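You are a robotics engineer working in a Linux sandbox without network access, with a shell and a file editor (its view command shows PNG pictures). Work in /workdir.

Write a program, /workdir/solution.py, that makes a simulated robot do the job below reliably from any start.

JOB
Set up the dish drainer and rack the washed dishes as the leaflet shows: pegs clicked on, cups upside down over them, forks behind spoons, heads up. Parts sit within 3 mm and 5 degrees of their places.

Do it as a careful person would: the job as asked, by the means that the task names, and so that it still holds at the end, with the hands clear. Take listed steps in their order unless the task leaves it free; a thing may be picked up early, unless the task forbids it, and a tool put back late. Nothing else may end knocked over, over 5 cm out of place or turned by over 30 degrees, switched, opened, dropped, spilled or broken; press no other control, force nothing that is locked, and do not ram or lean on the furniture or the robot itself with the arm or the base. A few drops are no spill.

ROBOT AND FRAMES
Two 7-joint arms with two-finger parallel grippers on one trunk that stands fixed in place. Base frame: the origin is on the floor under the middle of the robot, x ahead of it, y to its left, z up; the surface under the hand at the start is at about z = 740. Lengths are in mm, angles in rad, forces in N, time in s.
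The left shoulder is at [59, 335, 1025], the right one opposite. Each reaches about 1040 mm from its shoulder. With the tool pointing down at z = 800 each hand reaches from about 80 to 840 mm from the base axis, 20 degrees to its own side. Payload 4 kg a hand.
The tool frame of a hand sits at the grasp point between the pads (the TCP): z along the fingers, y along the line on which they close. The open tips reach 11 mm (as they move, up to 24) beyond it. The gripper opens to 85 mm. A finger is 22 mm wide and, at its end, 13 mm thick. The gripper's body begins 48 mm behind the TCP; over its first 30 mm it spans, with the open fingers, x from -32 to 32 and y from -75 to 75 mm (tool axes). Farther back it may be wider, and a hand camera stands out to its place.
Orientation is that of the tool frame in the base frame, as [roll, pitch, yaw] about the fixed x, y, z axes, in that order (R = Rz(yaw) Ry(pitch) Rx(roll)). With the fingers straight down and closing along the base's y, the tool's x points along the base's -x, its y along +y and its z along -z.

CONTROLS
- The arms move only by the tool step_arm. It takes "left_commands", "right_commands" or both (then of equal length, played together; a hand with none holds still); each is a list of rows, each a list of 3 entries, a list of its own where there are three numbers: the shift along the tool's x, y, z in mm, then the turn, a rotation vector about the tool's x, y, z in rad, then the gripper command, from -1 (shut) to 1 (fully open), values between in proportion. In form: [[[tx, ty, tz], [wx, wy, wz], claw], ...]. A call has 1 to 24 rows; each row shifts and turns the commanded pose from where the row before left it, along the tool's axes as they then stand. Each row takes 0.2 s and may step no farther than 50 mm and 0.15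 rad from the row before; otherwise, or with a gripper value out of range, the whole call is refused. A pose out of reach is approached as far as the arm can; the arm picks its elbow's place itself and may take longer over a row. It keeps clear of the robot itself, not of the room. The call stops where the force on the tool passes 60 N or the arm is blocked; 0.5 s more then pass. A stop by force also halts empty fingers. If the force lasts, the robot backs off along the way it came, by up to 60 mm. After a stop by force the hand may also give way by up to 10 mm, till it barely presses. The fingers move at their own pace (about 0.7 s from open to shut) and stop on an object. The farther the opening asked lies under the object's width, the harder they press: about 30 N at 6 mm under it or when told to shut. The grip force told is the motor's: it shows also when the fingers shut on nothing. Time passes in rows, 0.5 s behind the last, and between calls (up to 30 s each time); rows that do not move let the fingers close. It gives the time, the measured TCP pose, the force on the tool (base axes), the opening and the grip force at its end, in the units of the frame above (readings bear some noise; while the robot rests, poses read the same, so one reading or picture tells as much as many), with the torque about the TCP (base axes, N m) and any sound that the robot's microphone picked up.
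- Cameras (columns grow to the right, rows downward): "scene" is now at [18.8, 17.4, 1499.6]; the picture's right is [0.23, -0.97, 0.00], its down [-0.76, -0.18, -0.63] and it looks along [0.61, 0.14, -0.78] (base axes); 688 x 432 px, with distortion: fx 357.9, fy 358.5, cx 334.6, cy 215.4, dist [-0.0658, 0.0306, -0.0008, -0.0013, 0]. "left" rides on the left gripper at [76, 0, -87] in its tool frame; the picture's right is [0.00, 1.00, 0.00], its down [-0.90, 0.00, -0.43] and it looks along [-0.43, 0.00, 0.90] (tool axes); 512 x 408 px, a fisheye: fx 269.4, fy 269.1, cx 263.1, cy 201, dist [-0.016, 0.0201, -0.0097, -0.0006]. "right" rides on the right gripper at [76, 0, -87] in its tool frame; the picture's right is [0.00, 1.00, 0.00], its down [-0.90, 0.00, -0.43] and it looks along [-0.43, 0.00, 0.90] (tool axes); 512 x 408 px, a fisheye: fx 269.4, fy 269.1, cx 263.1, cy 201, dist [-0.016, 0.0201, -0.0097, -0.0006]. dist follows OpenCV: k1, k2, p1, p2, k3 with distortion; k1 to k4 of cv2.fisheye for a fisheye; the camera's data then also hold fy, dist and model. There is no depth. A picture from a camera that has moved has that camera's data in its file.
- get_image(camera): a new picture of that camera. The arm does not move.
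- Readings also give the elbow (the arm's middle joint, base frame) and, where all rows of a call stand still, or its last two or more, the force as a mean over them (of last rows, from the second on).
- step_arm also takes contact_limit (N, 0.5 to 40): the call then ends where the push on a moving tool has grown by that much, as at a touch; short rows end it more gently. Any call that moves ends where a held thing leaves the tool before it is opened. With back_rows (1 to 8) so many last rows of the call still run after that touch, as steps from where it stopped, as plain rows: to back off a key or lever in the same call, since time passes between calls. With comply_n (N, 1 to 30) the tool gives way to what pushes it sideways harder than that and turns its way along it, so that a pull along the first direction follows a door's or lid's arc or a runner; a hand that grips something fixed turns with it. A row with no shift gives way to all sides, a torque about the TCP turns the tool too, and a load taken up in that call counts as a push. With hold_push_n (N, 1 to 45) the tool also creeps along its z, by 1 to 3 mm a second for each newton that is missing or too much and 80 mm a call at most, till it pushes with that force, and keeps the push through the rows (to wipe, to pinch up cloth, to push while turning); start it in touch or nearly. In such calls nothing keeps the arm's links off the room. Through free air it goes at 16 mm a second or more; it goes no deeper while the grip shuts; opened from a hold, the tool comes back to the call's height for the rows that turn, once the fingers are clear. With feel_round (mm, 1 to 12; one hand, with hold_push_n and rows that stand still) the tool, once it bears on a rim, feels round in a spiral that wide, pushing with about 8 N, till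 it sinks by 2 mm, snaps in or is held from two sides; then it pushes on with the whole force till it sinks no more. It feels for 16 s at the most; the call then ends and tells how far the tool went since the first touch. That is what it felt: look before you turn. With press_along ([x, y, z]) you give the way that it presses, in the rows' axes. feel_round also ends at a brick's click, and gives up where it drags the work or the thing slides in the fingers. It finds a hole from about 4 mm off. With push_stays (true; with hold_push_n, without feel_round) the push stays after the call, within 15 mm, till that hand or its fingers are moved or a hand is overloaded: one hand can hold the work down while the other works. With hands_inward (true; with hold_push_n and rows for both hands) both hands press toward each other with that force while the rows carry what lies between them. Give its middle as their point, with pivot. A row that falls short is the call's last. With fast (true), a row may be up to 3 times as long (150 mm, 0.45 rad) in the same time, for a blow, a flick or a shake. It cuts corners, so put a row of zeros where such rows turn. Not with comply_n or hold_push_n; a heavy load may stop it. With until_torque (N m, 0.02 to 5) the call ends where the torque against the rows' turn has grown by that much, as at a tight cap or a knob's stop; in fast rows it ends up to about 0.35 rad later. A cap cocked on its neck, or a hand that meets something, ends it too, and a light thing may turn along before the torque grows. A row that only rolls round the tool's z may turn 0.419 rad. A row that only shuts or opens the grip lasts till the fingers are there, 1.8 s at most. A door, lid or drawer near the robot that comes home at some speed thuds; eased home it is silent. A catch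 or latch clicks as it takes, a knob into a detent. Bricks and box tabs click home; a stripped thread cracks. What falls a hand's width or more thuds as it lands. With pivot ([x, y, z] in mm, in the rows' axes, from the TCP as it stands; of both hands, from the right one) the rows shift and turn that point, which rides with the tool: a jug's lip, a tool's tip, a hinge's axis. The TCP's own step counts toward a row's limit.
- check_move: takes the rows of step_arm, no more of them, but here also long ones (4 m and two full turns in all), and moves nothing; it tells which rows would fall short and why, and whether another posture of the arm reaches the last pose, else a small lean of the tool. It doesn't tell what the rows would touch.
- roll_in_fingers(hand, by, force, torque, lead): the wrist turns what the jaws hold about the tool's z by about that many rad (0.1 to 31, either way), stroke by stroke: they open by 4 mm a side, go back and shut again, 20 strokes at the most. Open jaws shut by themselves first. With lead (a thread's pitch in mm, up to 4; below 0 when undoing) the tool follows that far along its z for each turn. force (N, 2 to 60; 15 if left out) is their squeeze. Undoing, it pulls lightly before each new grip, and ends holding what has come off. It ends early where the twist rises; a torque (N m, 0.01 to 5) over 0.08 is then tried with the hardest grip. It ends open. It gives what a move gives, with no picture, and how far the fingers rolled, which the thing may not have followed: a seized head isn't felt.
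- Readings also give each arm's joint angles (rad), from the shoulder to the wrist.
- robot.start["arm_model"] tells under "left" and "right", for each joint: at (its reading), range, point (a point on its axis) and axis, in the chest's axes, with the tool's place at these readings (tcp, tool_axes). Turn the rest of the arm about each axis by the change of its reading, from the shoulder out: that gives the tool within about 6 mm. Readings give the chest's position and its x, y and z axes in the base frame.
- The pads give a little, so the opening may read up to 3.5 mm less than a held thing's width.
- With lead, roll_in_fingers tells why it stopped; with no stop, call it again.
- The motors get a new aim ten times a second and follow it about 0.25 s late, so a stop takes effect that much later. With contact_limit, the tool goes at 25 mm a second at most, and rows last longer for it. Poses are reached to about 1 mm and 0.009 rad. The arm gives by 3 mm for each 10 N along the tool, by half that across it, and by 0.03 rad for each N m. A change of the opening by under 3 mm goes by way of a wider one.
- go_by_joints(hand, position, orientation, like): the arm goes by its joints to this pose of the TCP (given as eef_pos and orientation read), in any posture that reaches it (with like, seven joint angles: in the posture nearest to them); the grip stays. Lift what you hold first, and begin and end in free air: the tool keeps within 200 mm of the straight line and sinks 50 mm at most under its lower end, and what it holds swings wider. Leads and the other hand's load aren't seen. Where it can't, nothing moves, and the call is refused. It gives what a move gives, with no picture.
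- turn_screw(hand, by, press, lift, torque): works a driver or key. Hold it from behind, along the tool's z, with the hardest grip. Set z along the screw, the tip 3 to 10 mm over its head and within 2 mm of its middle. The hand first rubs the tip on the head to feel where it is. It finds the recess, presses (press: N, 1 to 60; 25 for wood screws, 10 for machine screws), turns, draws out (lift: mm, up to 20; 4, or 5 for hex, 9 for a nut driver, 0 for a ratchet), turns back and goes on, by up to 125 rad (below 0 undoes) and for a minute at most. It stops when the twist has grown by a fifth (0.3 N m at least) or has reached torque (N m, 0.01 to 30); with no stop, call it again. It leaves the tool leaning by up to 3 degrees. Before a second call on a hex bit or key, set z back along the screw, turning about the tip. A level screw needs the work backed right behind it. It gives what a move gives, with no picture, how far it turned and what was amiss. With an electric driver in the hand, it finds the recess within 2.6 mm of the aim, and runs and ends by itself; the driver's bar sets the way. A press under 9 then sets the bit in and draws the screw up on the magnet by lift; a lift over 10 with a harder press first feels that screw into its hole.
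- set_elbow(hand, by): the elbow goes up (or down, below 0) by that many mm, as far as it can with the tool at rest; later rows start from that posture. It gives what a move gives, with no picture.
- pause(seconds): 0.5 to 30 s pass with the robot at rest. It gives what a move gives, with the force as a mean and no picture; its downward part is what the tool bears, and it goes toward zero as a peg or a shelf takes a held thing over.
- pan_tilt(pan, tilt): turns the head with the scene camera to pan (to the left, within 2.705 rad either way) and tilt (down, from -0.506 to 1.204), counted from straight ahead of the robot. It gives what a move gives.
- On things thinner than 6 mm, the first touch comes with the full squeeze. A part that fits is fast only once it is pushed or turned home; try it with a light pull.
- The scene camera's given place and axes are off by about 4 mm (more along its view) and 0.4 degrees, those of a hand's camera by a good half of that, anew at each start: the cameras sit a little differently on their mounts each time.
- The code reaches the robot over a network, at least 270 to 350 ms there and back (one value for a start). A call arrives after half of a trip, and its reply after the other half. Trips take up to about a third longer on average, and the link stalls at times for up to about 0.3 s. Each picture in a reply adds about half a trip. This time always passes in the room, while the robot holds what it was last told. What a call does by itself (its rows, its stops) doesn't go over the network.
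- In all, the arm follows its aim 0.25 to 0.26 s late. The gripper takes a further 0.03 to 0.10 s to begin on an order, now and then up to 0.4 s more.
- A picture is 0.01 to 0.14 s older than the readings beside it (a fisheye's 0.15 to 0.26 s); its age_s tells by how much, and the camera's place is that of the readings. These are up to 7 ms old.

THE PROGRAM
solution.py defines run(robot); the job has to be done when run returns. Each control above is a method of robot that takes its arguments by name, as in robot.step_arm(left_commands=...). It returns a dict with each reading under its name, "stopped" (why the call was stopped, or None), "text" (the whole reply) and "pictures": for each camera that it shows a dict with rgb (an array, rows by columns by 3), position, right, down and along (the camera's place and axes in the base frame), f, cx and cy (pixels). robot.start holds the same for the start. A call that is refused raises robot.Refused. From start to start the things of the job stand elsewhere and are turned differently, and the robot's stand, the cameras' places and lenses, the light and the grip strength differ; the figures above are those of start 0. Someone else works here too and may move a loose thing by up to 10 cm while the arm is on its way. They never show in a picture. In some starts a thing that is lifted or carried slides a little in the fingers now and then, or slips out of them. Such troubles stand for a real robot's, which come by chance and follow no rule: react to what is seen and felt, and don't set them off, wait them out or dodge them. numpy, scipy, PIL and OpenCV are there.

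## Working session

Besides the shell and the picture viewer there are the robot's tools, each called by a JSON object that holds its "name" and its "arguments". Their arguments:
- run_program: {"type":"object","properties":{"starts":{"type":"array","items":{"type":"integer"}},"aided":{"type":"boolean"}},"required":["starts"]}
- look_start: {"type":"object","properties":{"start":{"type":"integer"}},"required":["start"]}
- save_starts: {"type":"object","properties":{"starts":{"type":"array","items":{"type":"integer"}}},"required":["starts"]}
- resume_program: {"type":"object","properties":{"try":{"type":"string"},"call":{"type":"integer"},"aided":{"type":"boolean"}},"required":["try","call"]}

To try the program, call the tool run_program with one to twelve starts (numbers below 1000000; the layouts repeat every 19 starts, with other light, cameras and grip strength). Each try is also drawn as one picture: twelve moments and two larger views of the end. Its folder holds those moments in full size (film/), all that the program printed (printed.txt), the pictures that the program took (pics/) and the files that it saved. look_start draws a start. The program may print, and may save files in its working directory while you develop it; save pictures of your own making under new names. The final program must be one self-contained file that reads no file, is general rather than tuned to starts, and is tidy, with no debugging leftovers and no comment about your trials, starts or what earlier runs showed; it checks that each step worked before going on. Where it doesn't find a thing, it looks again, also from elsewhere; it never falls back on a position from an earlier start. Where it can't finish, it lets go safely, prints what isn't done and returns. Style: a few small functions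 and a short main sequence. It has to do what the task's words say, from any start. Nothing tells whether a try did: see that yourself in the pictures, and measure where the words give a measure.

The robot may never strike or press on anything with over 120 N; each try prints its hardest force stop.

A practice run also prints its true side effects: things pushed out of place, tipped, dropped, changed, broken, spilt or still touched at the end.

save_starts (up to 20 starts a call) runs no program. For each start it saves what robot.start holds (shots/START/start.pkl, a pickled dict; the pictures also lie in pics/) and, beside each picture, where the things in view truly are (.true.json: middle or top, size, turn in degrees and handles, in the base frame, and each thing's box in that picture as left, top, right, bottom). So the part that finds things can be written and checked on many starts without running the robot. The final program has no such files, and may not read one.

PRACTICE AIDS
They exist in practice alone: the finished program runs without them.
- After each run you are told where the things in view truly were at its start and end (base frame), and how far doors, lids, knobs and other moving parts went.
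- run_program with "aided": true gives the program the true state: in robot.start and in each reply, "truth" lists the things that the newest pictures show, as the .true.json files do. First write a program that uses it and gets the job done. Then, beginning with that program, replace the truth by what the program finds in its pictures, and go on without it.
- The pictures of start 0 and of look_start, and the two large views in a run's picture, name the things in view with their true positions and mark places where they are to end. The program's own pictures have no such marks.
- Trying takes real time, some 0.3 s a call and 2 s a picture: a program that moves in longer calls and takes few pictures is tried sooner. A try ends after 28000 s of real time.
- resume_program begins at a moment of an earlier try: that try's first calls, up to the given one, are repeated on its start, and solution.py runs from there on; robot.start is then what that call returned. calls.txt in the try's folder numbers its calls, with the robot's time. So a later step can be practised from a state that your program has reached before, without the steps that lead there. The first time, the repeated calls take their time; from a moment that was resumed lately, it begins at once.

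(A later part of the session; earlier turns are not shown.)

```bash
cd /workdir && for s in 39 44; do echo == $s; awk '/PLAN fork/{c=14} c&&c--' runs/037_start$s/log.txt | cut -c1-200; done; sed -n 1,471p src/c_vision.py | grep -n "^def \|^class "
```

```text
== 39
[64 202s] PLAN fork@[ 374. -167.  758.] right grasp 2 cost 6.6  None 2s
[69 216s]   review fork:1.6 spoon:2.4 spoon:0.6 fork:0.6 peg:1.0 peg:1.3 fork:1.1 cup:-
[71 220s]   review fork:0.8 spoon:- spoon:1.1 fork:1.5 peg:0.7 peg:0.3 fork:1.1 cup:-
[76 232s]   closed 12.2 of 11.4 slide [-0.6  0.   0.3 -0.  -0.2  0. ] F [-0.9 -0.5  0.2]
[78 233s]   load [-2.7 -0.   5.3  0.  -1.   0. ] match 0.66 view 0.53 open 12.2
[82 245s]   load [-0.   0.   0.  -0.   0.1 -0. ] match 0.64 view 0.51 open 12.2
[82 245s]   host [ 0.   0.1  0.  -0.  -0.   0. ] match 0.73 view 0.50 now [594.1  80.9] 1.12 1s
[90 263s]   seat True calls 3 to [ 0.2  0.5 -5.8] 0.4deg F [ 0.1 -0.2  1.3]
[91 263s]   head [-0.1  0.7  0.   0.  -0.  -0. ] match 0.49 view 0.51 now [594.1  80.9] 1.12 1s
[96 272s]    RELEASE B (12.2, [0.1, -0.2, 1.3]) (6, 12.2, 23.6) (9.1, 12.2, 12.1) (12.2, 12.2, 0.0) (15.3, 15.2, 0.1)
[98 274s]   host [-0.2  1.5  0.   0.  -0.  -0.3] match 0.91 view 0.40 now [593.9  82.4] 0.77 1s
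[98 274s]   place [ 0.  -0.  -0.   0.6 -6.2  0. ] match 0.75 view 0.48 dr [ 9.3  0.3 -5.1]
[98 274s]    TRUTH after B fork true-est [ 0.  -0.6 -0. ] cell [-8.4 -1.4] tilt 5 est 6.2 z [752.0, 907.0] F [-0.3  0.2 -0.3] 18.5
[102 282s]   closed 12.0 of 11.4 slide [-0.2  0.   0.5 -0.   0.3  0. ] F [ 0.4 -0.1  0.1]
[187 418s] PLAN fork@[ 398. -292.  758.] right grasp 2 cost 6.7  None 1s
[192 435s]   review fork:1.1 spoon:0.5 fork:1.0 spoon:0.5 spoon:0.7 cup:- cup:-
[194 440s]   review fork:0.4 spoon:- fork:- spoon:0.8 spoon:0.7 cup:- cup:-
[199 451s]   closed 12.1 of 11.4 slide [ 0.1  0.   0.2 -0.  -0.2  0. ] F [-0.1 -0.2 -0.1]
[201 453s]   load [-2.4  0.   5.5  0.  -0.6  0. ] match 0.67 view 0.53 open 12.1
[205 465s]   load [-0.  0.  0. -0.  0. -0.] match 0.62 view 0.52 open 12.1
[205 465s]   host [ 0.1 -0.   0.   0.  -0.  -0. ] match 0.79 view 0.47 now [593.7  82.2] 0.71 1s
[214 484s]   seat True calls 4 to [ 0.   1.1 -5.5] 0.4deg F [-0.9  0.8  1.9]
[215 484s]   head [-0.1  0.1  0.  -0.  -0.   0.1] match 0.78 view 0.35 now [593.7  82.2] 0.71 1s
[221 495s]    RELEASE E (12.1, [-0.9, 0.8, 1.9]) [-0.4, 0.8, -0.5] (6, 12.1, 23.1) (9.1, 12.1, 12.0) (12.2, 12.8, 0.1) (15.3, 14.9, 0.0)
[223 497s]   host [-0. -0. -0.  0. -0. -0.] match 0.87 view 0.36 now [593.7  82.2] 0.7 1s
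[223 497s]   place [ 0.   0.  -0.  -0.5 -5.4 -0. ] match 0.70 view 0.48 dr [ 7.4  0.6 -5.2]
[223 497s]    TRUTH after E fork true-est [-1.3  0.5  0.8] cell [-8.5  1.2] tilt 3 est 5.4 z [752.0, 907.0] F [ 1.  -0.7  0.1] 18.2
[229 529s]   closed 11.8 of 11.4 slide [ 0.4  0.   0.1 -0.   0.5  0. ] F [0.3 0.1 0.7]
== 44
[63 206s] PLAN fork@[ 507. -257.  758.] right grasp 0 cost 6.0  None 3s
[67 219s]   review fork:1.7 spoon:0.2 spoon:1.4 peg:2.6 fork:1.0 peg:2.6 fork:0.9
[69 224s]   review fork:0.2 spoon:- spoon:0.5 fork:1.4 peg:- peg:- fork:1.2
[74 235s]   closed 11.8 of 11.4 slide [ 0.5 -0.   0.2  0.  -0.1 -0. ] F [0.6 1.  0.7]
[76 236s]   load [-0.  0. -0. -0.  0. -0.] match 0.87 view 0.69 open 11.8
[80 248s]   load [-1.   0.   1.  -0.   0.8 -0. ] match 0.89 view 0.70 open 11.8
[80 248s]   host [-0. -0.  0.  0. -0. -0.] match 0.80 view 0.59 now [681.5 -32.2] 3.0 1s
[89 267s]   seat True calls 4 to [ 0.1  0.3 -1.6] 0.2deg F [0.4 0.8 0.5]
[90 267s]   head [ 0.   0.4 -0.   0.   0.  -0. ] match 0.81 view 0.36 now [681.5 -32.2] 3.0 1s
[95 275s]    RELEASE B (11.8, [0.4, 0.8, 0.5]) (6, 11.8, 16.0) (9.1, 11.8, 8.7) (12.2, 11.8, 0.1) (15.3, 15.4, 0.0)
[97 277s]   host [-0.2  0.6 -0.   0.  -0.  -0.4] match 0.90 view 0.41 now [681.2 -31.6] 2.58 1s
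[97 277s]   place [-0.  -0.  -0.   0.1 -6.6 -0. ] match 0.80 view 0.48 dr [ 9.6  0.9 -1.1]
[97 277s]    TRUTH after B fork true-est [ 0.7 -0.2  0. ] cell [-8.1 -0.3] tilt 5 est 6.6 z [752.0, 907.0] F [0.  0.1 0.2] 18.5
[102 287s]   closed 12.0 of 11.4 slide [-0.5 -0.   0.1 -0.   0.2  0. ] F [ 0.2  1.  -0.7]
[189 424s] PLAN fork@[ 507. -383.  758.] right grasp 0 cost 6.0  None 1s
[194 440s]   review fork:2.4 fork:1.2 spoon:0.8 spoon:1.2 spoon:1.1 cup:- cup:-
[196 446s]   review fork:0.4 spoon:- fork:- spoon:1.2 spoon:2.0 cup:- cup:-
[200 456s]   closed 12.0 of 11.4 slide [ 0.3 -0.   0.  -0.  -0.1  0. ] F [ 0.  -0.3  0.2]
[202 458s]   load [-0.   0.  -0.  -0.   0.  -0.1] match 0.84 view 0.69 open 12.0
[206 471s]   load [-0.  0. -0. -0.  0. -0.] match 0.70 view 0.70 open 12.0
[206 471s]   host [ 0. -0.  0.  0. -0. -0.] match 0.72 view 0.53 now [680.8 -31.1] 2.36 1s
[215 490s]   seat True calls 4 to [ 0.4  0.1 -1.5] 0.6deg F [-0.7  0.8  1.1]
[216 490s]   head [ 0.4 -0.1 -0.  -0.   0.   0.2] match 0.97 view 0.40 now [680.8 -31.1] 2.36 1s
[222 501s]    RELEASE E (12.0, [-0.7, 0.8, 1.1]) [1.2, -0.3, -0.5] (6, 12.0, 15.7) (9.1, 12.0, 8.5) (12.2, 12.3, 0.0) (15.3, 15.5, 0.1)
[224 503s]   host [ 0. -0.  0.  0. -0. -0.] match 0.86 view 0.35 now [680.8 -31.1] 2.36 1s
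[224 503s]   place [-0.  -0.  -0.   0.1 -0.  -0. ] match 0.70 view 0.42 dr [ 0.7  0.2 -1.3]
[224 503s]    TRUTH after E fork true-est [-0.9 -0.5 -0.5] cell [-1.  -0.6] tilt 0 est 0.1 z [752.0, 907.0] F [ 0.2 -0.3  0.4] 18.4
[228 511s]   closed 12.1 of 11.4 slide [ 0.1 -0.  -0.2  0.  -0.4 -0. ] F [-0.9  0.1 -0.6]
8:def sample(image, pixels):
13:def camera_pose(data):
17:class Picture:
149:class Fit:
155:def nudged(pose, frame, vector):
159:def search(picture, kind, start, frame, spans, others):
181:def edge_misses(picture, kind, points, normals, frame, reach):
189:def refine(pictures, kind, pose, frame, slack, others):
210:def track(picture, kind, pose, frame, spans, others):
218:def is_round(kind, pose):
222:def fit_standing(picture, kind, start, others, reach=12, angle=5):
229:def best_reading(picture, kind, pose, others, reach, angle):
238:def blobs(picture, kind, stances, wanted, unwanted):
259:def cover_scores(mask, wanted, unwanted, half=0):
273:def overlap(first, second):
278:def missing(group, things):
282:def find_things(picture, kinds, things, mishaps=False):
317:def coloured_space(pictures, kind, things, origin):
337:def climb(poses, points, score, sizes):
350:def random_turns(kind, count, random):
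357:def rough_poses(pictures, kind, point, things):
385:def settled(kind, pose, leeway=2):
402:def fit_freely(pictures, kind, pose, others):
419:def variants(kind, pose):
426:def find_fallen(pictures, kinds, point, things):
440:def find_leaflet(picture, drainer):
447:def stud_spot(picture, point):
463:def stud_spots(picture, drainer):
```

```bash
cd /workdir && grep -E "TRUTH|  seat" runs/036_start39/log.txt runs/036_start4*/log.txt 2>/dev/null | cut -d: -f2- | grep -E "seated|opened|  seat" | cut -c1-150 | head -80; ls runs | tail -12
```

```text
[62 187s]   seat True calls 4 to [ 0.1 -0.6  0.2] 0.4deg F [-0.8 -0.3  0.1]
[98 263s]   seat True calls 4 to [-0.6  0.8  3. ] 0.3deg F [-0.2 -0.2  1.1]
[99 263s]    TRUTH seated fork true-est [-0.4 -0.4 -2.6] tilt 1 est 0.3 z [752.0, 907.0] yaw 91.0 {} F [-0.2 -0.2  1.1] 11.8
[103 268s]    TRUTH opened fork true-est [-1.4 -0.4 -2.6] tilt 0 est 0.3 z [752.0, 907.0] yaw 91.0 {} F [ 0.1 -0.2 -0.2] 17.9
[133 336s]   seat True calls 2 to [1.6 1.3 3.3] 0.2deg F [-0.4 -0.7  1.8]
[134 336s]    TRUTH seated fork true-est [ 0.7 -0.6 -2.9] tilt 1 est 0.1 z [752.0, 907.0] yaw 91.0 {} F [-0.4 -0.7  1.8] 12.0
[138 341s]    TRUTH opened fork true-est [-0.3 -0.6 -2.9] tilt 0 est 0.1 z [752.0, 907.0] yaw 91.0 {} F [-0.5  0.1 -0.4] 17.7
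[171 410s]   seat True calls 2 to [-0.2  0.8 -0.3] 0.1deg F [-0.5 -0.1  1.6]
[172 410s]    TRUTH seated fork true-est [0.8 0.  1.8] tilt 2 est 0.0 z [752.0, 907.0] yaw 91.0 {} F [-0.5 -0.1  1.6] 11.7
[176 414s]    TRUTH opened fork true-est [-2.2 -1.   0.8] tilt 0 est 0.0 z [752.0, 907.0] yaw 91.0 {} F [ 0.3  0.2 -0.5] 17.6
[208 482s]   seat True calls 4 to [-0.1  1.6  1.5] 0.2deg F [-0.3 -0.1  1. ]
[209 482s]    TRUTH seated spoon true-est [-0.3  0.3 -0. ] tilt 1 est 0.2 z [752.0, 907.0] yaw 91.0 {} F [-0.3 -0.1  1. ] 11.9
[213 487s]    TRUTH opened spoon true-est [ 8.7  0.3 -1. ] tilt 8 est 0.2 z [752.0, 906.0] yaw 91.0 {} F [-0.1 -0.1 -0.2] 17.6
[243 550s]   seat True calls 2 to [1.4 1.2 1. ] 0.1deg F [-1.1  0.   0.5]
[244 550s]    TRUTH seated spoon true-est [-0.4  0.   0.6] tilt 1 est 0.1 z [752.0, 907.0] yaw 91.0 {} F [-1.1  0.   0.5] 12.2
[248 555s]    TRUTH opened spoon true-est [-9.4 -1.  -0.4] tilt 6 est 0.1 z [752.0, 907.0] yaw 91.0 {} F [ 0.3 -0.2  1.1] 17.5
[281 623s]   seat True calls 4 to [-0.3  0.   2.6] 0.2deg F [-0.4 -1.   1.3]
[282 623s]    TRUTH seated none
[286 628s]    TRUTH opened none
[64 199s]   seat True calls 2 to [ 0.3 -0.7  0.1] 0.3deg F [-0.4  0.3 -0.2]
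[98 275s]   seat True calls 2 to [0.9 0.6 3.8] 0.2deg F [-0.4  0.5 -0.2]
[99 275s]    TRUTH seated fork true-est [-1.8 -0.2 -2.4] tilt 1 est 0.1 z [752.0, 907.0] yaw 85.0 {} F [-0.4  0.5 -0.2] 11.9
[103 281s]    TRUTH opened fork true-est [-2.8 -0.2 -3.4] tilt 0 est 0.1 z [752.0, 907.0] yaw 85.0 {} F [-0.2  0.3  0.3] 18.1
[134 348s]   seat True calls 2 to [ 0.6 -0.6  3.8] 0.1deg F [-0.3  0.1  0.9]
[135 348s]    TRUTH seated fork true-est [-1.3  0.1 -3.3] tilt 1 est 0.1 z [752.0, 907.0] yaw 85.0 {} F [-0.3  0.1  0.9] 11.8
[139 353s]    TRUTH opened fork true-est [-11.3   0.1  -3.3] tilt 7 est 0.1 z [752.0, 907.0] yaw 85.0 {} F [ 0.2  0.3 -0.2] 18.1
[171 421s]   seat True calls 3 to [ 0.4  0.4 -2. ] 0.3deg F [-0.6  1.4  1.7]
[172 421s]    TRUTH seated fork true-est [-0.7 -0.   2.6] tilt 0 est 0.2 z [752.0, 907.0] yaw 85.0 {} F [-0.6  1.4  1.7] 11.8
[176 427s]    TRUTH opened fork true-est [ 6.3 -0.   2.6] tilt 6 est 0.2 z [752.0, 907.0] yaw 85.0 {} F [-0.1 -0.4 -0.5] 18.0
[208 492s]   seat True calls 3 to [0.1 0.5 1.8] 0.4deg F [-1.5 -0.5  0.4]
[209 492s]    TRUTH seated spoon true-est [-0.5  0.2 -0.4] tilt 1 est 0.3 z [752.0, 907.0] yaw 84.0 {} F [-1.5 -0.5  0.4] 12.0
[213 498s]    TRUTH opened spoon true-est [-1.5  0.2 -0.4] tilt 0 est 0.3 z [752.0, 907.0] yaw 84.0 {} F [-0.5 -0.3  0.4] 18.1
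[244 564s]   seat True calls 3 to [0.4 0.3 2.1] 0.3deg F [-0.7 -0.1  1. ]
[245 564s]    TRUTH seated spoon true-est [-0.6  0.5 -0.7] tilt 0 est 0.3 z [752.0, 907.0] yaw 85.0 {} F [-0.7 -0.1  1. ] 11.9
[249 570s]    TRUTH opened spoon true-est [-1.6 -0.5 -0.7] tilt 0 est 0.3 z [752.0, 907.0] yaw 84.0 {} F [-0.2  0.3  0.2] 17.7
[281 635s]   seat True calls 4 to [ 0.2 -0.1  2.1] 0.4deg F [-0.5 -0.3  0.9]
[282 635s]    TRUTH seated none
[286 641s]    TRUTH opened none
[59 190s]   seat True calls 2 to [ 0.8  0.3 -0. ] 0.1deg F [-0.2 -0.1  0. ]
[92 258s]   seat True calls 4 to [1.  0.5 1.9] 0.7deg F [0.2 0.9 0.7]
[93 258s]    TRUTH seated fork true-est [-1.   0.1 -1.7] tilt 0 est 0.6 z [752.0, 907.0] yaw 92.0 {} F [0.2 0.9 0.7] 11.9
[97 262s]    TRUTH opened fork true-est [-1.   0.1 -1.7] tilt 0 est 0.6 z [752.0, 907.0] yaw 92.0 {} F [ 0.3 -0.4  1.1] 18.2
[131 335s]   seat True calls 4 to [-0.5 -0.1  3.7] 0.2deg F [-0.6  0.1  0.3]
[132 335s]    TRUTH seated fork true-est [ 0.6  0.4 -3.2] tilt 0 est 0.1 z [752.0, 907.0] yaw 92.0 {} F [-0.6  0.1  0.3] 12.0
[136 341s]    TRUTH opened fork true-est [-0.4  0.4 -3.2] tilt 0 est 0.1 z [752.0, 907.0] yaw 92.0 {} F [ 0.1  0.5 -0.2] 17.8
[166 408s]   seat True calls 2 to [0.4 0.5 3.2] 0.2deg F [0.8 0.3 0.5]
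[167 408s]    TRUTH seated fork true-est [ 0.1  0.1 -1.8] tilt 1 est 0.2 z [752.0, 907.0] yaw 92.0 {} F [0.8 0.3 0.5] 11.8
[171 413s]    TRUTH opened fork true-est [-0.9 -0.9 -2.8] tilt 0 est 0.2 z [752.0, 907.0] yaw 92.0 {} F [ 0.9 -0.5  0.1] 18.0
[201 478s]   seat True calls 2 to [0.  0.3 1.4] 0.2deg F [0.  0.4 0.3]
[202 478s]    TRUTH seated none
[206 484s]    TRUTH opened none
[238 550s]   seat True calls 4 to [ 0.2 -0.2  1.7] 0.4deg F [ 0.8 -0.1  0.7]
[239 550s]    TRUTH seated spoon true-est [ 0.2  0.1 -0.2] tilt 1 est 0.3 z [752.0, 907.0] yaw 92.0 {} F [ 0.8 -0.1  0.7] 12.1
[243 556s]    TRUTH opened spoon true-est [ 9.2 -0.9 -1.2] tilt 8 est 0.3 z [752.0, 906.0] yaw 93.0 {} F [-0.2  0.   0.8] 18.1
[276 624s]   seat True calls 4 to [0.8 0.2 2.4] 0.4deg F [-0.3 -0.1  1.9]
[277 624s]    TRUTH seated spoon true-est [ 0.2 -0.4 -0.9] tilt 1 est 0.4 z [752.0, 907.0] yaw 93.0 {} F [-0.3 -0.1  1.9] 11.9
[281 629s]    TRUTH opened spoon true-est [ 8.2  0.6 -1.9] tilt 8 est 0.4 z [752.0, 907.0] yaw 93.0 {} F [ 0.8  0.4 -0.4] 17.9
[66 199s]   seat True calls 4 to [-0.7 -0.1  0.6] 0.2deg F [-0.1 -0.5 -0.6]
[98 265s]   seat True calls 3 to [0.4 1.  3.1] 0.2deg F [-0.1  0.4 -0.1]
[99 265s]    TRUTH seated fork true-est [-0.5 -0.6 -2.6] tilt 0 est 0.2 z [752.0, 907.0] yaw 88.0 {} F [-0.1  0.4 -0.1] 12.1
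[103 270s]    TRUTH opened fork true-est [ 7.5 -0.6 -2.6] tilt 6 est 0.2 z [752.0, 907.0] yaw 88.0 {} F [ 1.  -0.6  0. ] 17.5
[136 342s]   seat True calls 2 to [ 0.2 -0.5 -0.1] 0.4deg F [0.4 0.2 1.2]
[137 342s]    TRUTH seated fork true-est [-3.   0.1  0.7] tilt 0 est 0.2 z [752.0, 907.0] yaw 88.0 {} F [0.4 0.2 1.2] 12.1
[141 347s]    TRUTH opened fork true-est [-3.  -0.9  0.7] tilt 0 est 0.2 z [752.0, 907.0] yaw 88.0 {} F [ 0.   0.6 -0.4] 17.7
[173 430s]   seat True calls 4 to [ 0.  -0.1 -0.3] 0.4deg F [0.4 0.4 1.5]
[174 430s]    TRUTH seated fork true-est [-2.1 -0.   0.6] tilt 1 est 0.4 z [752.0, 907.0] yaw 88.0 {} F [0.4 0.4 1.5] 12.0
[178 435s]    TRUTH opened fork true-est [-1.1 -0.   0.6] tilt 0 est 0.4 z [752.0, 907.0] yaw 88.0 {} F [ 0.6  0.1 -0.7] 18.2
[210 500s]   seat True calls 4 to [ 0.7 -0.   1.9] 0.4deg F [0.4 0.1 0. ]
[211 500s]    TRUTH seated spoon true-est [-0.2 -0.4 -0.5] tilt 0 est 0.3 z [752.0, 907.0] yaw 88.0 {} F [0.4 0.1 0. ] 12.0
[215 506s]    TRUTH opened spoon true-est [-9.2  0.6 -1.5] tilt 7 est 0.3 z [752.0, 907.0] yaw 88.0 {} F [0.5 0.3 0.1] 17.3
[247 586s]   seat True calls 2 to [0.7 0.3 1.8] 0.2deg F [-0.7 -0.3  1.1]
[248 586s]    TRUTH seated spoon true-est [-0.1 -0.5 -0.3] tilt 0 est 0.2 z [752.0, 907.0] yaw 89.0 {} F [-0.7 -0.3  1.1] 11.9
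[252 592s]    TRUTH opened spoon true-est [-9.1 -0.5 -1.3] tilt 6 est 0.2 z [752.0, 907.0] yaw 88.0 {} F [-0.1  0.1 -0.9] 17.5
[284 670s]   seat True calls 2 to [0.4 0.2 2. ] 0.2deg F [0.2 0.7 0.5]
[285 670s]    TRUTH seated none
[289 675s]    TRUTH opened none
035_start39
035_start40
035_start44
035_start45
036_start39
036_start40
036_start44
036_start45
037_start39
037_start40
037_start44
037_start45
```

```bash
cd /workdir && sed -n 17,236p src/c_vision.py; cat dev/show.py; cat /tmp/t10.py
```

```text
class Picture:
    """A camera's picture with its pose; hand is the (shape, pose) of the gripper that blocks its view."""

    def __init__(self, data, pose, hand=None):
        self.data, self.pose, self.hand = data, pose, hand
        self.size = np.array(data['rgb'].shape[1::-1])
        rgb = cv2.GaussianBlur(data['rgb'].astype(np.float32), (0, 0), 0.7) + 4
        red, green, blue = rgb.transpose(2, 0, 1)
        light = rgb.mean(2)
        warm, yellow = np.log(red / blue), np.log(green / np.sqrt(red * blue))
        wood = self.wood_colour(np.dstack([warm, yellow, light]))
        self.cool, self.yellow, self.light = wood[0] - warm, yellow - wood[1], light / wood[2]
        self.level = cv2.GaussianBlur(light, (0, 0), 3) + 20
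        whiteness = np.maximum(np.minimum(red, blue), 0.65 * wood[2])
        self.channels = np.dstack([light, light * self.cool, light * self.yellow.clip(-0.01), whiteness])

    def wood_colour(self, colours):
        pixels = self.project(WORK_AREA[(np.abs(WORK_AREA[:, :2] - (620, 50)) < (300, 480)).all(1)])
        seen = sample(colours, pixels[self.inside(pixels)][None])[0] if self.inside(pixels).any() else colours[0]
        wood = seen[(seen[:, 0] > 0.4) & (seen[:, 2] > 40)]
        return np.median(wood, axis=0) if len(wood) > 15 else np.array([0.58, 0.05, 110])

    @property
    def eye(self):
        return self.pose[:3, 3]

    def project(self, points, pose=None):
        x, y, z = np.moveaxis(moved(inv(self.pose if pose is None else pose), points), -1, 0)
        k = self.data['dist']
        if self.data['model'] == 'fisheye':
            radius = np.hypot(x, y) + 1e-9
            angle = np.arctan2(radius, z)
            scale = angle * np.polyval([k[3], k[2], k[1], k[0], 1], np.minimum(angle * angle, 1.7)) / radius
            u, v = x * scale, y * scale
        else:
            x, y = x / np.maximum(z, 1), y / np.maximum(z, 1)
            square = np.minimum(x * x + y * y, 2.5)
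            scale = np.polyval([k[4], k[1], k[0], 1], square)
            u = x * scale + 2 * k[2] * x * y + k[3] * (square + 2 * x * x)
            v = y * scale + 2 * k[3] * x * y + k[2] * (square + 2 * y * y)
        return np.stack([u * self.data['f'] + self.data['cx'], v * self.data['fy'] + self.data['cy']], -1)

    def point_at(self, pixel, near):
        """The point at the height of near that shows at the pixel."""
        point = np.array(near, float)
        for _ in range(3):
            at, *steps = self.project(point + [[0, 0, 0], [1, 0, 0], [0, 1, 0]])
            point[:2] += np.linalg.lstsq((steps - at).T, pixel - at, rcond=None)[0]
        return point

    def inside(self, pixels, border=4):
        within = ((pixels > border) & (pixels < self.size - 1 - border)).all(-1)
        if self.data['model'] == 'fisheye':
            within &= norm(pixels - (self.data['cx'], self.data['cy']), axis=-1) < 0.98 * self.data['f']
        return within

    def pixel_size(self, point):
        return norm(point - self.eye) / self.data['f']

    def colour_map(self, colour):
        """How well each pixel, from 0 to 1, has the colour of a kind of thing."""
        if colour == 'beech':
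            return ramp(self.yellow, 0.006, 0.022)
        foreign = ramp(self.cool, 0.12, 0.3)
        grey = ramp(self.cool, 0.6, 0.65) * ramp(-self.light, -1.6, -1.35)
        return {'foreign': foreign,
                'grey': grey * ramp(-self.cool, -0.9, -0.8) * ramp(self.light, 0.3, 0.5),
                'pale': foreign * (1 - grey) * ramp(self.light, 0.4, 0.6) * ramp(-self.cool, -0.9, -0.75),
                'white': foreign * ramp(self.light, 1.0, 1.4),
                'blue': np.maximum(ramp(self.cool, 0.75, 0.9), 0.8 * foreign * ramp(-self.light, -1.0, -0.8))
                * ramp(self.light, 0.25, 0.4)}[colour]

    @functools.lru_cache(maxsize=4)
    def contrast(self, colour):
        """The channels in which the edges of a thing of that colour stand out."""
        return self.channels * np.float32({'beech': [1, 0.7, 9, 0], 'white': [0, 0, 0, 1.3]}.get(colour, [0.7, 1, 0, 0]))

    @functools.lru_cache(maxsize=4)
    def gradients(self, colour):
        smooth = cv2.GaussianBlur(self.contrast(colour), (0, 0), 1.2)
        dy, dx = (part / self.level[..., None] for part in np.gradient(smooth, axis=(0, 1)))
        return np.dstack([(dx * dx).sum(2), 2 * (dx * dy).sum(2), (dy * dy).sum(2)])

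    def edginess(self, points, normals, colour):
        """For each row of points: how well they lie on edges that run across the normals."""
        tensor, (nx, ny) = sample(self.gradients(colour), self.project(points)), normals.T
        slope = np.sqrt((tensor * np.c_[nx * nx, nx * ny, ny * ny]).sum(2).clip(0))
        return (slope / (slope + 0.06)).mean(1)

    def silhouette(self, shape, pose):
        mask = np.zeros(self.size[::-1], np.uint8)
        corners = moved(pose, shape.corners)
        pixels = np.c_[self.project(corners).clip(-2000, 2000) * 16, (corners - self.eye) @ self.pose[:3, 2]].astype(np.int32)
        for solid in np.split(pixels, np.cumsum([len(solid) for solid in shape.solids])[:-1]):
            if solid[:, 2].min() > 0:
                cv2.fillConvexPoly(mask, cv2.convexHull(solid[:, :2].copy()), 1, shift=4)
        return mask

    def outline(self, shape, pose, others=(), spacing=2.5):
        """The model's edge points in view, their normals in the picture, and the share that is in view."""
        size = self.pixel_size(moved(pose, shape.middle))
        points, directions = shape.edges(moved(inv(pose), self.eye), spacing * size)
        if shape is CUP.shape and pose[2, 2] > 0.9:  # its lower wall mirrors the table and has no edge
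            points, directions = points[points[:, 2] > 40], directions[points[:, 2] > 40]
        points, directions = moved(pose, points), directions @ pose[:3, :3].T
        pixels = self.project(points)
        shown = self.inside(pixels)
        for other, where in [(thing.kind.shape, thing.pose) for thing in others]:
            towards, to_other = moved(pose, shape.middle) - self.eye, moved(where, other.middle) - self.eye
            nearest = towards * np.clip(to_other @ towards / (towards @ towards), 0, 1)
            if norm(to_other - nearest) < other.radius + shape.radius:
                shown &= ~other.hides(moved(inv(where), points), moved(inv(where), self.eye), -0.4)
        if self.hand:
            shown &= ~self.hand[0].hides(moved(inv(self.hand[1]), points), moved(inv(self.hand[1]), self.eye), 1.5)
        tangents = self.project(points + directions) - pixels
        shown &= norm(tangents, axis=1) * size > 0.2
        normals = tangents[:, ::-1] * (1, -1) / (norm(tangents, axis=1, keepdims=True) + 1e-9)
        return points[shown], normals[shown], shown.mean() if len(shown) else 0.0

    def nearest_edges(self, pixels, normals, colour, reach):
        """How far along its normal each pixel lies from an edge, and how distinct that edge is."""
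        steps = np.arange(-reach - 1, reach + 1.1, 0.5)
        profile = sample(self.contrast(colour), pixels[:, None] + steps[:, None] * normals[:, None])
        slope = norm(profile[:, 2:] - profile[:, :-2], axis=2) / sample(self.level, pixels[:, None])
        left, centre, right = slope[:, :-2], slope[:, 1:-1], slope[:, 2:]
        merit = np.sqrt(centre) * ((centre >= left) & (centre >= right)) * np.exp(-(steps[2:-2] / reach) ** 2)
        best = np.arange(len(pixels)), merit.argmax(1)
        fine = 0.25 * (left - right)[best] / np.minimum((left + right - 2 * centre)[best], -1e-6)
        return steps[2:-2][best[1]] + fine.clip(-0.5, 0.5), ramp(centre[best], 0.025, 0.07) * (merit[best] > 0)


@dataclass
class Fit:
    pose: np.ndarray
    match: float
    in_view: float


def nudged(pose, frame, vector):
    return frame @ twist(vector) @ inv(frame) @ pose


def search(picture, kind, start, frame, spans, others):
    """The pose on a grid around start (spans along and about the frame's axes) that lies best on edges."""
    points, normals, _ = picture.outline(kind.shape, start, others, 4)
    if len(points) < 8:
        return start
    keep = np.linspace(0, len(points) - 1, min(len(points), 140)).astype(int)
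    local = moved(inv(frame), points[keep])
    step = 1.6 * picture.pixel_size(points.mean(0))
    steps = np.r_[[step] * 3, [np.degrees(step / norm(local, axis=1).mean())] * 3]
    axes = [np.linspace(-span, span, 2 * int(min(span / size + 0.6, 14)) + 1) if span > size / 2 else [0.0]
            for span, size in zip(spans, steps)]
    offsets = np.array(list(itertools.product(*axes[:3])))
    best = -1, None
    for angles in itertools.product(*axes[3:]):
        places = moved(frame, moved(turn(*angles), local) + offsets[:, None])
        distance = norm(np.c_[offsets, np.tile(angles, (len(offsets), 1))] / np.maximum(spans, 1e-6), axis=1)
        scores = picture.edginess(places, normals[keep], kind.colour) - 0.015 * distance ** 2
        if scores.max() > best[0]:
            best = scores.max(), np.r_[offsets[scores.argmax()], angles]
    return nudged(start, frame, best[1])


def edge_misses(picture, kind, points, normals, frame, reach):
    """The points' distances from edges, how distinct these are, and how the distances change as the frame moves."""
    pixels = picture.project(points)
    rates = [((picture.project(moved(nudged(np.eye(4), frame, 0.1 * axis), points)) - pixels) * normals).sum(1) * 10
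             for axis in np.eye(6)]
    return *picture.nearest_edges(pixels, normals, kind.colour, reach), np.transpose(rates)


def refine(pictures, kind, pose, frame, slack, others):
    """Pulls the model onto the nearest edges; slack tells how freely it moves in each of the frame's axes."""
    total, stiffness = np.zeros(6), 1 / np.maximum(slack, 1e-4) ** 2
    for reach in (4, 3, 2, 2, 1.5, 1.5):
        outlines = [picture.outline(kind.shape, pose, others) for picture in pictures]
        misses = [edge_misses(picture, kind, points, normals, frame, reach)
                  for picture, (points, normals, _) in zip(pictures, outlines) if len(points) >= 8]
        if not misses:
            return Fit(pose, 0.0, 0.0)
        offsets, strength, rates = map(np.concatenate, zip(*misses))
        step = np.zeros(6)
        for _ in range(4):
            weights = min(1, 20 * len(misses) / len(rates)) * strength / (1 + ((offsets - rates @ step) / (0.3 * reach)) ** 2)
            step = np.linalg.solve(rates.T * weights @ rates + np.diag(stiffness),
                                   rates.T * weights @ offsets - stiffness * total)
        total += step
        pose = nudged(pose, frame, step)
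    match = (strength * ramp(-np.abs(offsets), -1.5, -0.8)).mean()
    return Fit(pose, match, np.mean([in_view for _, _, in_view in outlines]))


def track(picture, kind, pose, frame, spans, others):
    """Fits a thing that is expected at the pose, but may have moved within the spans."""
    stayed = refine([picture], kind, pose, frame, spans / np.where(spans > 1, 40, 3), others)
    start = search(picture, kind, pose, frame, spans * (spans > 1), others)
    slid = refine([picture], kind, start, frame, spans / 3, others)
    return slid if slid.match * min(slid.in_view / max(stayed.in_view, 0.01), 1) > stayed.match + 0.12 else stayed


def is_round(kind, pose):
    return kind in TURNED and abs(pose[2, 2]) > 0.95


def fit_standing(picture, kind, start, others, reach=12, angle=5):
    """Fits a thing that rests on a level surface."""
    frame = shift(*moved(start, kind.shape.middle))
    spans = PLANAR * np.repeat([reach, 0 if is_round(kind, start) else angle], 3)
    return refine([picture], kind, search(picture, kind, start, frame, spans, others), frame, spans, others)


def best_reading(picture, kind, pose, others, reach, angle):
    """The best fit, and its kind, for a standing thing. From afar a fork looks like a spoon, and a cup alike both ways up."""
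    readings = [(other, pose) for other in CUTLERY] if kind in CUTLERY else [(kind, pose)]
    if kind is CUP and is_round(kind, pose):
        readings.append((kind, pose @ CUP_OVER))
    fits = [(fit_standing(picture, kind, pose, others, reach, angle), kind) for kind, pose in readings]
    return max(fits, key=lambda item: item[0].match + 0.025 * (item[1] is kind))

from lib import *
run=glob.glob(f'runs/{int(sys.argv[1]):03d}_*')
run=[r for r in run if len(run)==1 or r.endswith('start'+sys.argv[2])][0]
args=sys.argv[2+(len(glob.glob(run[:8]+'*'))>1):]
files=sorted(glob.glob(run+'/p0*.pkl')+glob.glob(run+'/p1*.pkl'))
if len(args)==1 and '-' in args[0]:
    lo,hi=map(int,args[0].split('-')); files=[f for f in files if lo<=int(f[-8:-4])<=hi]
else: files=[f for f in files if str(int(f[-8:-4])) in args]
ims=[]; s=2 if len(files)<=1 else 1.4 if len(files)<=4 else 1
for f in files:
    p=shot(f); im=overlay(p,[t for t in p.things if t.kind not in (LEAFLET,REST)],s,spacing=4)
    im=cv2.resize(im,(int(512*s),int(408*s)))
    cv2.putText(im,f[-8:-4]+' '+p.rec['side']+' '+' '.join(w for w in p.rec['where'] if w!='g'),(5,18),0,.55,(255,255,0),2); ims.append(im)
save('out/a.png',grid(ims,min(len(ims),2 if len(ims)<=4 else 3 if len(ims)<=9 else 4)))
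import sys; sys.path.insert(0,'/workdir/dev')
from lib import *
for run in ('030_start22','030_start9','030_start16','033_start31','033_start36','033_start27','033_start32'):
    out=[]
    for f in sorted(glob.glob(f'runs/{run}/p0*.pkl')):
        d=load(f)
        if d['side']!='scene' and d['where'][0] in ('take',):
            p=shot(f); t=p.load
            if t and t.kind in CUTLERY:
                o=[x for x in p.things if x is not t]; pads=d['tool']@shift(z=finger_tip(11.4)-5)
                ks=(t.kind,FORK if t.kind is SPOON else SPOON); r=[]
                for k0 in ks:
                    t.pose=d['tool']@p.held
                    t.pose=track(p,k0,t.pose,pads,np.array([9,.5,9,.5,12,.5]),o).pose
                    a,b=(refine([p],k,t.pose,shift(*t.middle),np.ones(6),o).match for k in ks); r.append(a-b)
                out.append(f"{f[-7:-4]}{t.kind.name[0]} {r[0]:+.2f}{r[1]:+.2f}")
    print(run,' | '.join(out),flush=True)
```

```bash
cd /workdir && python dev/show.py 37 39 71 78 82 98 && cat dev/lib.py
```

```text
import glob,pickle,json,time,sys
_src=''.join(open(f).read() for f in sorted(glob.glob('/workdir/src/[a-y]_*.py')))
open('/workdir/dev/_main.py','w').write(_src)
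from _main import *
np.set_printoptions(suppress=True,linewidth=170,precision=2)
def load(f): return pickle.load(open(f,'rb'))
def save(f,im): cv2.imwrite(f,np.ascontiguousarray(im[...,::-1]))
def grid(ims,n):
    ims=list(ims)
    while len(ims)%n: ims.append(ims[0]*0)
    return np.vstack([np.hstack(ims[i:i+n]) for i in range(0,len(ims),n)])
def overlay(pic,things,s=2,others=None,spacing=2.5):
    im=cv2.resize(pic.data['rgb'],None,fx=s,fy=s,interpolation=cv2.INTER_CUBIC)
    for t in [t for t in things if t.kind is not REST]:
        P,_,_=pic.outline(t.kind.shape,t.pose,[o for o in (things if others is None else others) if o is not t],spacing)
        col={'fork':(255,0,0),'spoon':(0,0,255),'peg':(255,0,255)}.get(t.kind.name,(0,255,0))
        for u,v in (pic.project(P)+.5)*s-.5: cv2.circle(im,(int(round(u)),int(round(v))),0 if s<1.3 else 1,col,-1)
    return im
def truth(i):
    seen={}
    for c in ('scene','left','right'):
        for t in json.load(open(f'/workdir/shots/{i}/pics/000_{c}.true.json'))['things']: seen[(t['name'],tuple(t['centre']))]=t
    return list(seen.values())
KINDS={k.name:k for k in (DRAINER,LEAFLET,REST,PLATE,CUP,HOLDER,FORK,SPOON,PEG,RACK)}
class Fake:
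    Refused=KeyError
    def __init__(s,i=0): s.start=load(f'/workdir/shots/{i}/start.pkl')
def things_of(st): return [Thing(KINDS[n],*r) for n,*r in st['things']]
def shot(f):
    d=load(f); d['data']['rgb']=cv2.imdecode(d['data']['rgb'],1)
    p=Picture(d['data'],d['pose'],d['tool'] is not None and (hand_shape(int(np.clip(round(d['opening']),0,85))),d['tool']) or None)
    p.rec=d; p.things=things_of(d['state']); p.load=p.held=None
    if d['side']!='scene':
        a=d['state']['arms'][d['side']=='right']
        if a[3] is not None: p.load=p.things[a[3]]; p.held=a[4]; p.load.pose=d['tool']@a[4]
    return p
```

View /workdir/out/a.png

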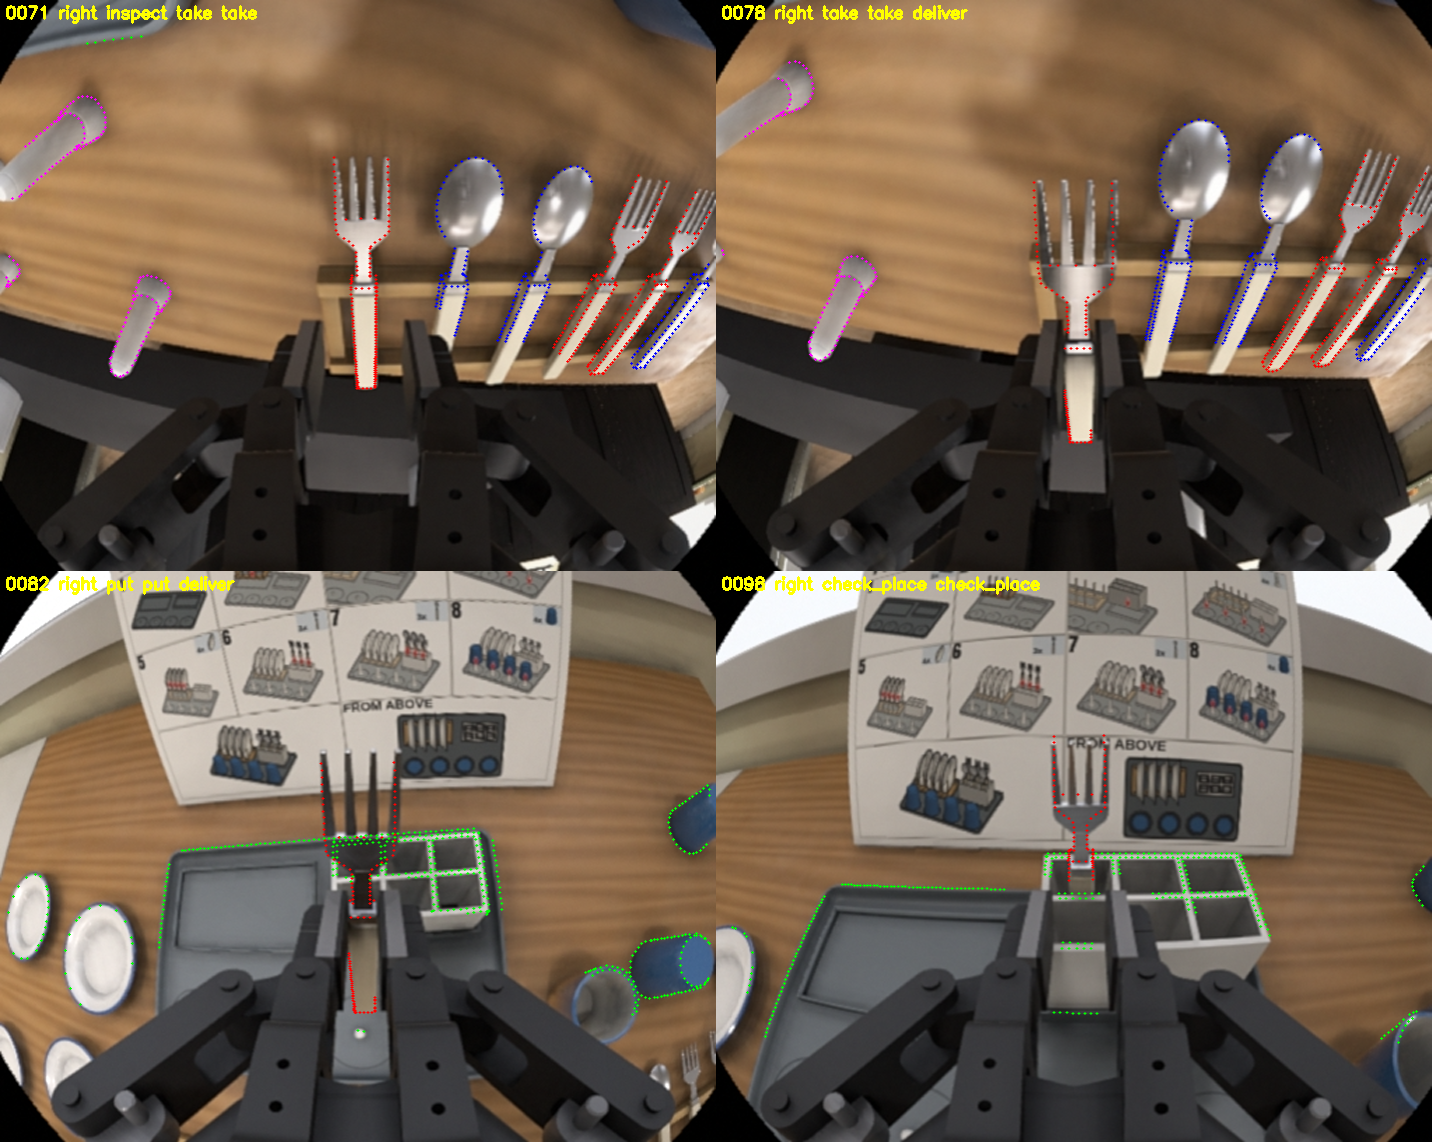

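```bash
cd /workdir && cat src/f_scene.py; sed -n 128,160p runs/037_start45/calls.txt | cut -c1-260
```

```text
# ---------------------------------------------------------------- keeping track of the things

GROUPS = [[PLATE], [CUP], [HOLDER], CUTLERY, [PEG], [RACK]]
HEAD_VIEWS = [(0.1, 0.82), (0.45, 0.85), (-0.35, 0.85), (0.1, 0.6), (0.1, 1.1)]
STUD_VIEWS = [(-16, -50, 70, 55, 300), (-66, -100, 70, 0, 230), (-166, 100, 35, 0, 230), (-66, 0, -70, 0, 340),
              (-66, 50, -70, 40, 230)]
SEARCH_VIEWS = [(0, 60), (70, 0), (-70, 0), (0, 5), (60, 55), (-60, 55)]


class Scene:
    """The robot and what it knows of the things on the table."""

    def __init__(self, robot):
        self.robot = robot
        self.arms = [Arm(robot, side) for side in ('left', 'right')]
        self.things, self.lost, self.spots, self.homes = [], [], [], []
        self.handled = self.head_view = None
        self.head_error = np.eye(4)

    def the(self, kind):
        return next((thing for thing in self.things if thing.kind is kind), None)

    def others(self, *these):
        return [thing for thing in self.things if thing not in these]

    def loose(self, near=0.0, within=np.inf):
        return [thing for thing in self.others(*[arm.load for arm in self.arms])
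                if not thing.placed and norm(thing.middle - near) < within]

    def riders(self):
        """The drainer and all that has its place on it."""
        return [thing for thing in self.things if thing.placed and thing.kind not in (LEAFLET, REST)]

    def lose(self, thing):
        self.things.remove(thing)
        self.lost.append(thing)

    def head_picture(self, view=HEAD_VIEWS[0], arm=None):
        if view != self.head_view:
            self.robot.pan_tilt(pan=view[0], tilt=view[1])
            self.head_view = view
        data = self.robot.get_image(camera='scene')['pictures']['scene']
        return Picture(data, camera_pose(data) @ self.head_error, arm and (arm.shape, arm.pose))


def group_of(kind):
    return next(group for group in GROUPS if kind in group)


def park(scene, *arms):
    for arm in arms:
        pose = hand_pose((200, 560 * arm.outward, TABLE + 340), 45 * arm.outward, 0)
        if gap(arm.pose, pose)[0] > 30:
            travel(arm, pose, scene.things)


def view_of(arm, point, azimuth, lean, distance):
    """A tool pose from which the hand's camera looks at the point; the azimuth counts from the shoulder's view."""
    x, y, _ = point - arm.shoulder
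    pose = hand_pose(point, np.degrees(np.arctan2(y, x)) + azimuth, lean)
    return raised(arm, shift(*point - moved(pose @ arm.camera, (0, 0, distance))) @ pose, 0, 150)


def find_drainer(scene):
    for view in HEAD_VIEWS:
        picture = scene.head_picture(view)
        find_things(picture, [[DRAINER]], scene.things)
        if scene.things:
            drainer = scene.the(DRAINER)
            scene.things.append(Thing(LEAFLET, find_leaflet(picture, drainer).pose, placed=True))
            drainer.placed = True
            return picture
    raise Trouble('the drainer is nowhere to be seen')


def calibrate(scene, head_picture):
    """Finds how the cameras sit and where the drainer stands, from pictures of its studs."""
    drainer, sightings = scene.the(DRAINER), []
    for number, arm in enumerate(scene.arms):
        for x, y, azimuth, lean, distance in STUD_VIEWS:
            point = moved(drainer.pose, (x, y * arm.outward, STUD_TOP))
            with contextlib.suppress(Trouble):
                travel(arm, view_of(arm, point, azimuth * arm.outward, lean, distance), scene.things)
                picture = arm.look()
                sightings += [(number, picture, *spot) for spot in stud_spots(picture, drainer)]
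        park(scene, arm)

    def misses(x):
        stand, errors = drainer.pose @ twist([x[0], x[1], 0, 0, 0, x[2]]), x[3:].reshape(2, 9)
        pixels = [picture.project(moved(stand, top), shift(*errors[number, 6:]) @ picture.pose @ twist(errors[number, :6]))
                  - pixel for number, picture, top, pixel in sightings]
        return np.r_[np.ravel(pixels), (0.25 * errors / np.repeat([4, 0.4, 1.5], 3)).ravel()]

    result = least_squares(misses, np.zeros(21), loss='soft_l1', f_scale=0.4)
    result = least_squares(misses, result.x, loss='cauchy', f_scale=0.6)
    if len(sightings) < 16 or np.median(np.abs(result.fun)) > 0.6:
        raise Trouble('the studs do not show clearly')
    drainer.pose = drainer.pose @ twist([*result.x[:2], 0, 0, 0, result.x[2]])
    for arm, error in zip(scene.arms, result.x[3:].reshape(2, 9)):
        arm.camera, arm.bias, arm.pose = arm.camera @ twist(error[:6]), error[6:], shift(*error[6:]) @ arm.pose
    seen = fit_standing(head_picture, DRAINER, drainer.pose, [], 25, 2).pose
    slack = np.array([4, 4, 10, 0.4, 0.4, 0.4])
    start = refine([head_picture], DRAINER, seen, head_picture.pose, slack, []).pose
    scene.head_error = inv(head_picture.pose) @ drainer.pose @ inv(start) @ head_picture.pose


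def review(scene, picture, things):
    """Fits the things anew where the picture shows them well, and gives up as lost those that are gone."""
    for thing in things:
        others, grain = scene.others(thing), picture.pixel_size(thing.middle)
        in_view = picture.outline(thing.kind.shape, thing.pose, others)[2]
        if in_view < 0.3:
            continue
        fit, kind = best_reading(picture, thing.kind, thing.pose, others, 14, 8)
        if in_view < 0.55:
            if fit.match > 0.7 and kind is thing.kind and grain < min(2, thing.grain / 3):
                thing.pose, thing.grain = fit.pose, 3 * grain
        elif fit.match < (0.5 if in_view > 0.8 and not thing.fallen else 0.35):
            scene.lose(thing)
        elif grain < 1.5 * thing.grain or gap(thing.pose, fit.pose)[0] > 4 * grain:
            thing.kind, thing.pose, thing.grain = kind, fit.pose, grain if grain < 2 else np.inf


def look_at(scene, point, azimuth, lean, distance):
    """A picture of the point from the hand on its side."""
    right = int(point[1] < 0)
    park(scene, scene.arms[1 - right])
    travel(scene.arms[right], view_of(scene.arms[right], point, azimuth, lean, distance), scene.things)
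    return scene.arms[right].look()


def look_closely(scene):
    """Shows a hand's camera the things that only the head has seen. Stray cutlery may lie askew and is sought anew."""
    for thing in scene.loose():
        if scene.homes and thing.kind in CUTLERY and thing.grain == np.inf:
            scene.lose(thing)
    for thing in sorted(scene.loose(), key=lambda thing: -thing.middle[1]):
        if thing in scene.things and thing.grain == np.inf:
            with contextlib.suppress(Trouble):
                picture = look_at(scene, thing.middle, 0, 20, 300)
                review(scene, picture, [other for other in scene.loose() if picture.pixel_size(other.middle) < 2])
            if thing in scene.things and thing.grain == np.inf:
                scene.lose(thing)


def review_cutlery(scene, pictures, things):
    """Gives up as lost the pieces that, seen from several sides, do not lie as they seemed to from one."""
    for thing in things:
        fits = [(refine(pictures, kind, thing.pose, shift(*thing.middle), PLANAR, scene.others(thing)), kind) for kind in CUTLERY]
        fit, kind = max(fits, key=lambda item: item[0].match)
        if fit.match > 0.7 and fit.in_view > 0.5:
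            thing.kind, thing.pose = kind, fit.pose
        elif fit.in_view > 0.5:
            scene.lose(thing)


def look_for(scene, group, point):
    """Looks round the point from three sides for the missing things of the group, however they may lie."""
    point, pictures = np.r_[point[:2], TABLE + 30], []
    for azimuth, lean in SEARCH_VIEWS:
        with contextlib.suppress(Trouble):
            pictures.append(look_at(scene, point, azimuth, lean, 330))
            review(scene, pictures[-1], scene.loose(point, 200))
        if len(pictures) == 3:
            review_cutlery(scene, pictures, [thing for thing in scene.loose(point, 170) if thing.kind in CUTLERY])
            break
    while len(pictures) == 3 and missing(group, scene.things):
        thing = find_fallen(pictures, group, point, scene.things)
        if not thing:
            break
        scene.things.append(thing)


def look_for_lost(scene, searches=5):
    while scene.lost and searches:
        thing = scene.lost.pop()
        if missing(group_of(thing.kind), scene.things):
            look_for(scene, group_of(thing.kind), thing.middle)
            searches -= 1


def move_drainer(scene, motion):
    for thing in scene.riders():
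        thing.pose = motion @ thing.pose


def follow_drainer(scene, picture, reach=12, angle=3, least=0.0):
    """Fits the drainer together with what stands firmly on it, and tells whether the fit holds.
    If it does, and is off by more than least, all on the drainer moves along."""
    drainer = scene.the(DRAINER)
    firm = [thing for thing in scene.riders() if thing.kind not in (PLATE, FORK, SPOON)]
    whole = replace(DRAINER, shape=Assembly([(thing.kind.shape, inv(drainer.pose) @ thing.pose) for thing in firm]))
    spans = PLANAR * np.repeat([reach, angle], 3)
    fit = track(picture, whole, drainer.pose, shift(*drainer.middle), spans, scene.others(*firm))
    if fit.match > 0.5 and fit.in_view > 0.08 and np.dot(gap(fit.pose, drainer.pose), (1, 2)) > least:
        move_drainer(scene, fit.pose @ inv(drainer.pose))
    return fit.match > 0.5 or fit.in_view < 0.08


def follow_stud(scene, picture, place):
    """Corrects the drainer's pose by the stud at the place, if that shows."""
    top = moved(scene.the(DRAINER).pose, (*place[:2, 3], STUD_TOP))
    pixel = stud_spot(picture, top)
    if pixel is not None:
        move_drainer(scene, shift(*picture.point_at(pixel, top) - top))


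def drainer_has_moved(scene, picture):
    """Looks for the drainer far and wide in a picture of the head's."""
    before = scene.the(DRAINER).pose
    follow_drainer(scene, picture, 105, 30, 9)
    return scene.the(DRAINER).pose is not before


def survey(scene):
    """Looks from one place after another till all things are found."""
    for view in HEAD_VIEWS:
        park(scene, *scene.arms)
        picture = scene.head_picture(view)
        drainer_has_moved(scene, picture)
        review(scene, picture, scene.loose())
        look_for_lost(scene)
        for mishaps in (False, False, True):
            find_things(picture, GROUPS, scene.things, mishaps)
        look_closely(scene)
        look_for_lost(scene)
        if not any(missing(group, scene.things) for group in GROUPS):
            return


def sweep(scene, kind):
    """Goes over the whole table with the hands' cameras, for things of the kind."""
    for y, x in itertools.product((130, 400, -130, -400), (-150, 120)):
        if missing(group_of(kind), scene.things):
            look_for(scene, group_of(kind), moved(scene.the(DRAINER).pose, (x, y, 0)))


def cutlery_rest(things):
    """The rest, which lies under the row of cutlery."""
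    row = np.array([[*thing.middle[:2], heading(thing.pose)] for thing in things if thing.kind in CUTLERY] or [[0, 0, 0]])
    return Thing(REST, shift(*row.mean(0)[:2], TABLE) @ turn(z=np.median(row[:, 2])), placed=True)


def table_spots(things):
    """Places among the things, which are surely on the table."""
    hull = ConvexHull([thing.middle[:2] for thing in things]).equations
    spots = [spot for spot in WORK_AREA if (spot[:2] % 40 < 20).all() and (hull @ (*spot[:2], 1)).max() < -15]
    return spots + [np.r_[thing.middle[:2], TABLE] for thing in things]


128 395.5 s go_by_joints
129 400.9 s go_by_joints
130 404.7 s step_arm
131 407.6 s step_arm
132 408.7 s step_arm
133 409.7 s step_arm
134 411.1 s step_arm
135 412.1 s step_arm
136 413.5 s step_arm
137 414.7 s step_arm
138 415.7 s step_arm
139 416.9 s step_arm
140 417.9 s step_arm
141 418.9 s step_arm
142 427.1 s go_by_joints
143 428.7 s step_arm
144 429.0 s get_image
145 438.4 s go_by_joints
146 438.7 s get_image
147 446.1 s go_by_joints
148 446.4 s get_image
149 451.3 s go_by_joints
150 451.7 s get_image
151 467.3 s go_by_joints
152 474.2 s go_by_joints
153 474.5 s get_image
154 482.5 s go_by_joints
155 482.8 s get_image
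156 487.5 s go_by_joints
157 487.8 s get_image
158 513.6 s go_by_joints
159 520.4 s go_by_joints
160 520.7 s get_image
```

```bash
cd /workdir && ls runs/037_start45/film | head -20; python dev/show.py 37 45 126 144 146 219
```

```text
00_0s.png
01_47s.png
02_73s.png
03_128s.png
04_190s.png
05_248s.png
06_337s.png
07_417s.png
08_561s.png
09_704s.png
10_784s.png
11_848s.png
```

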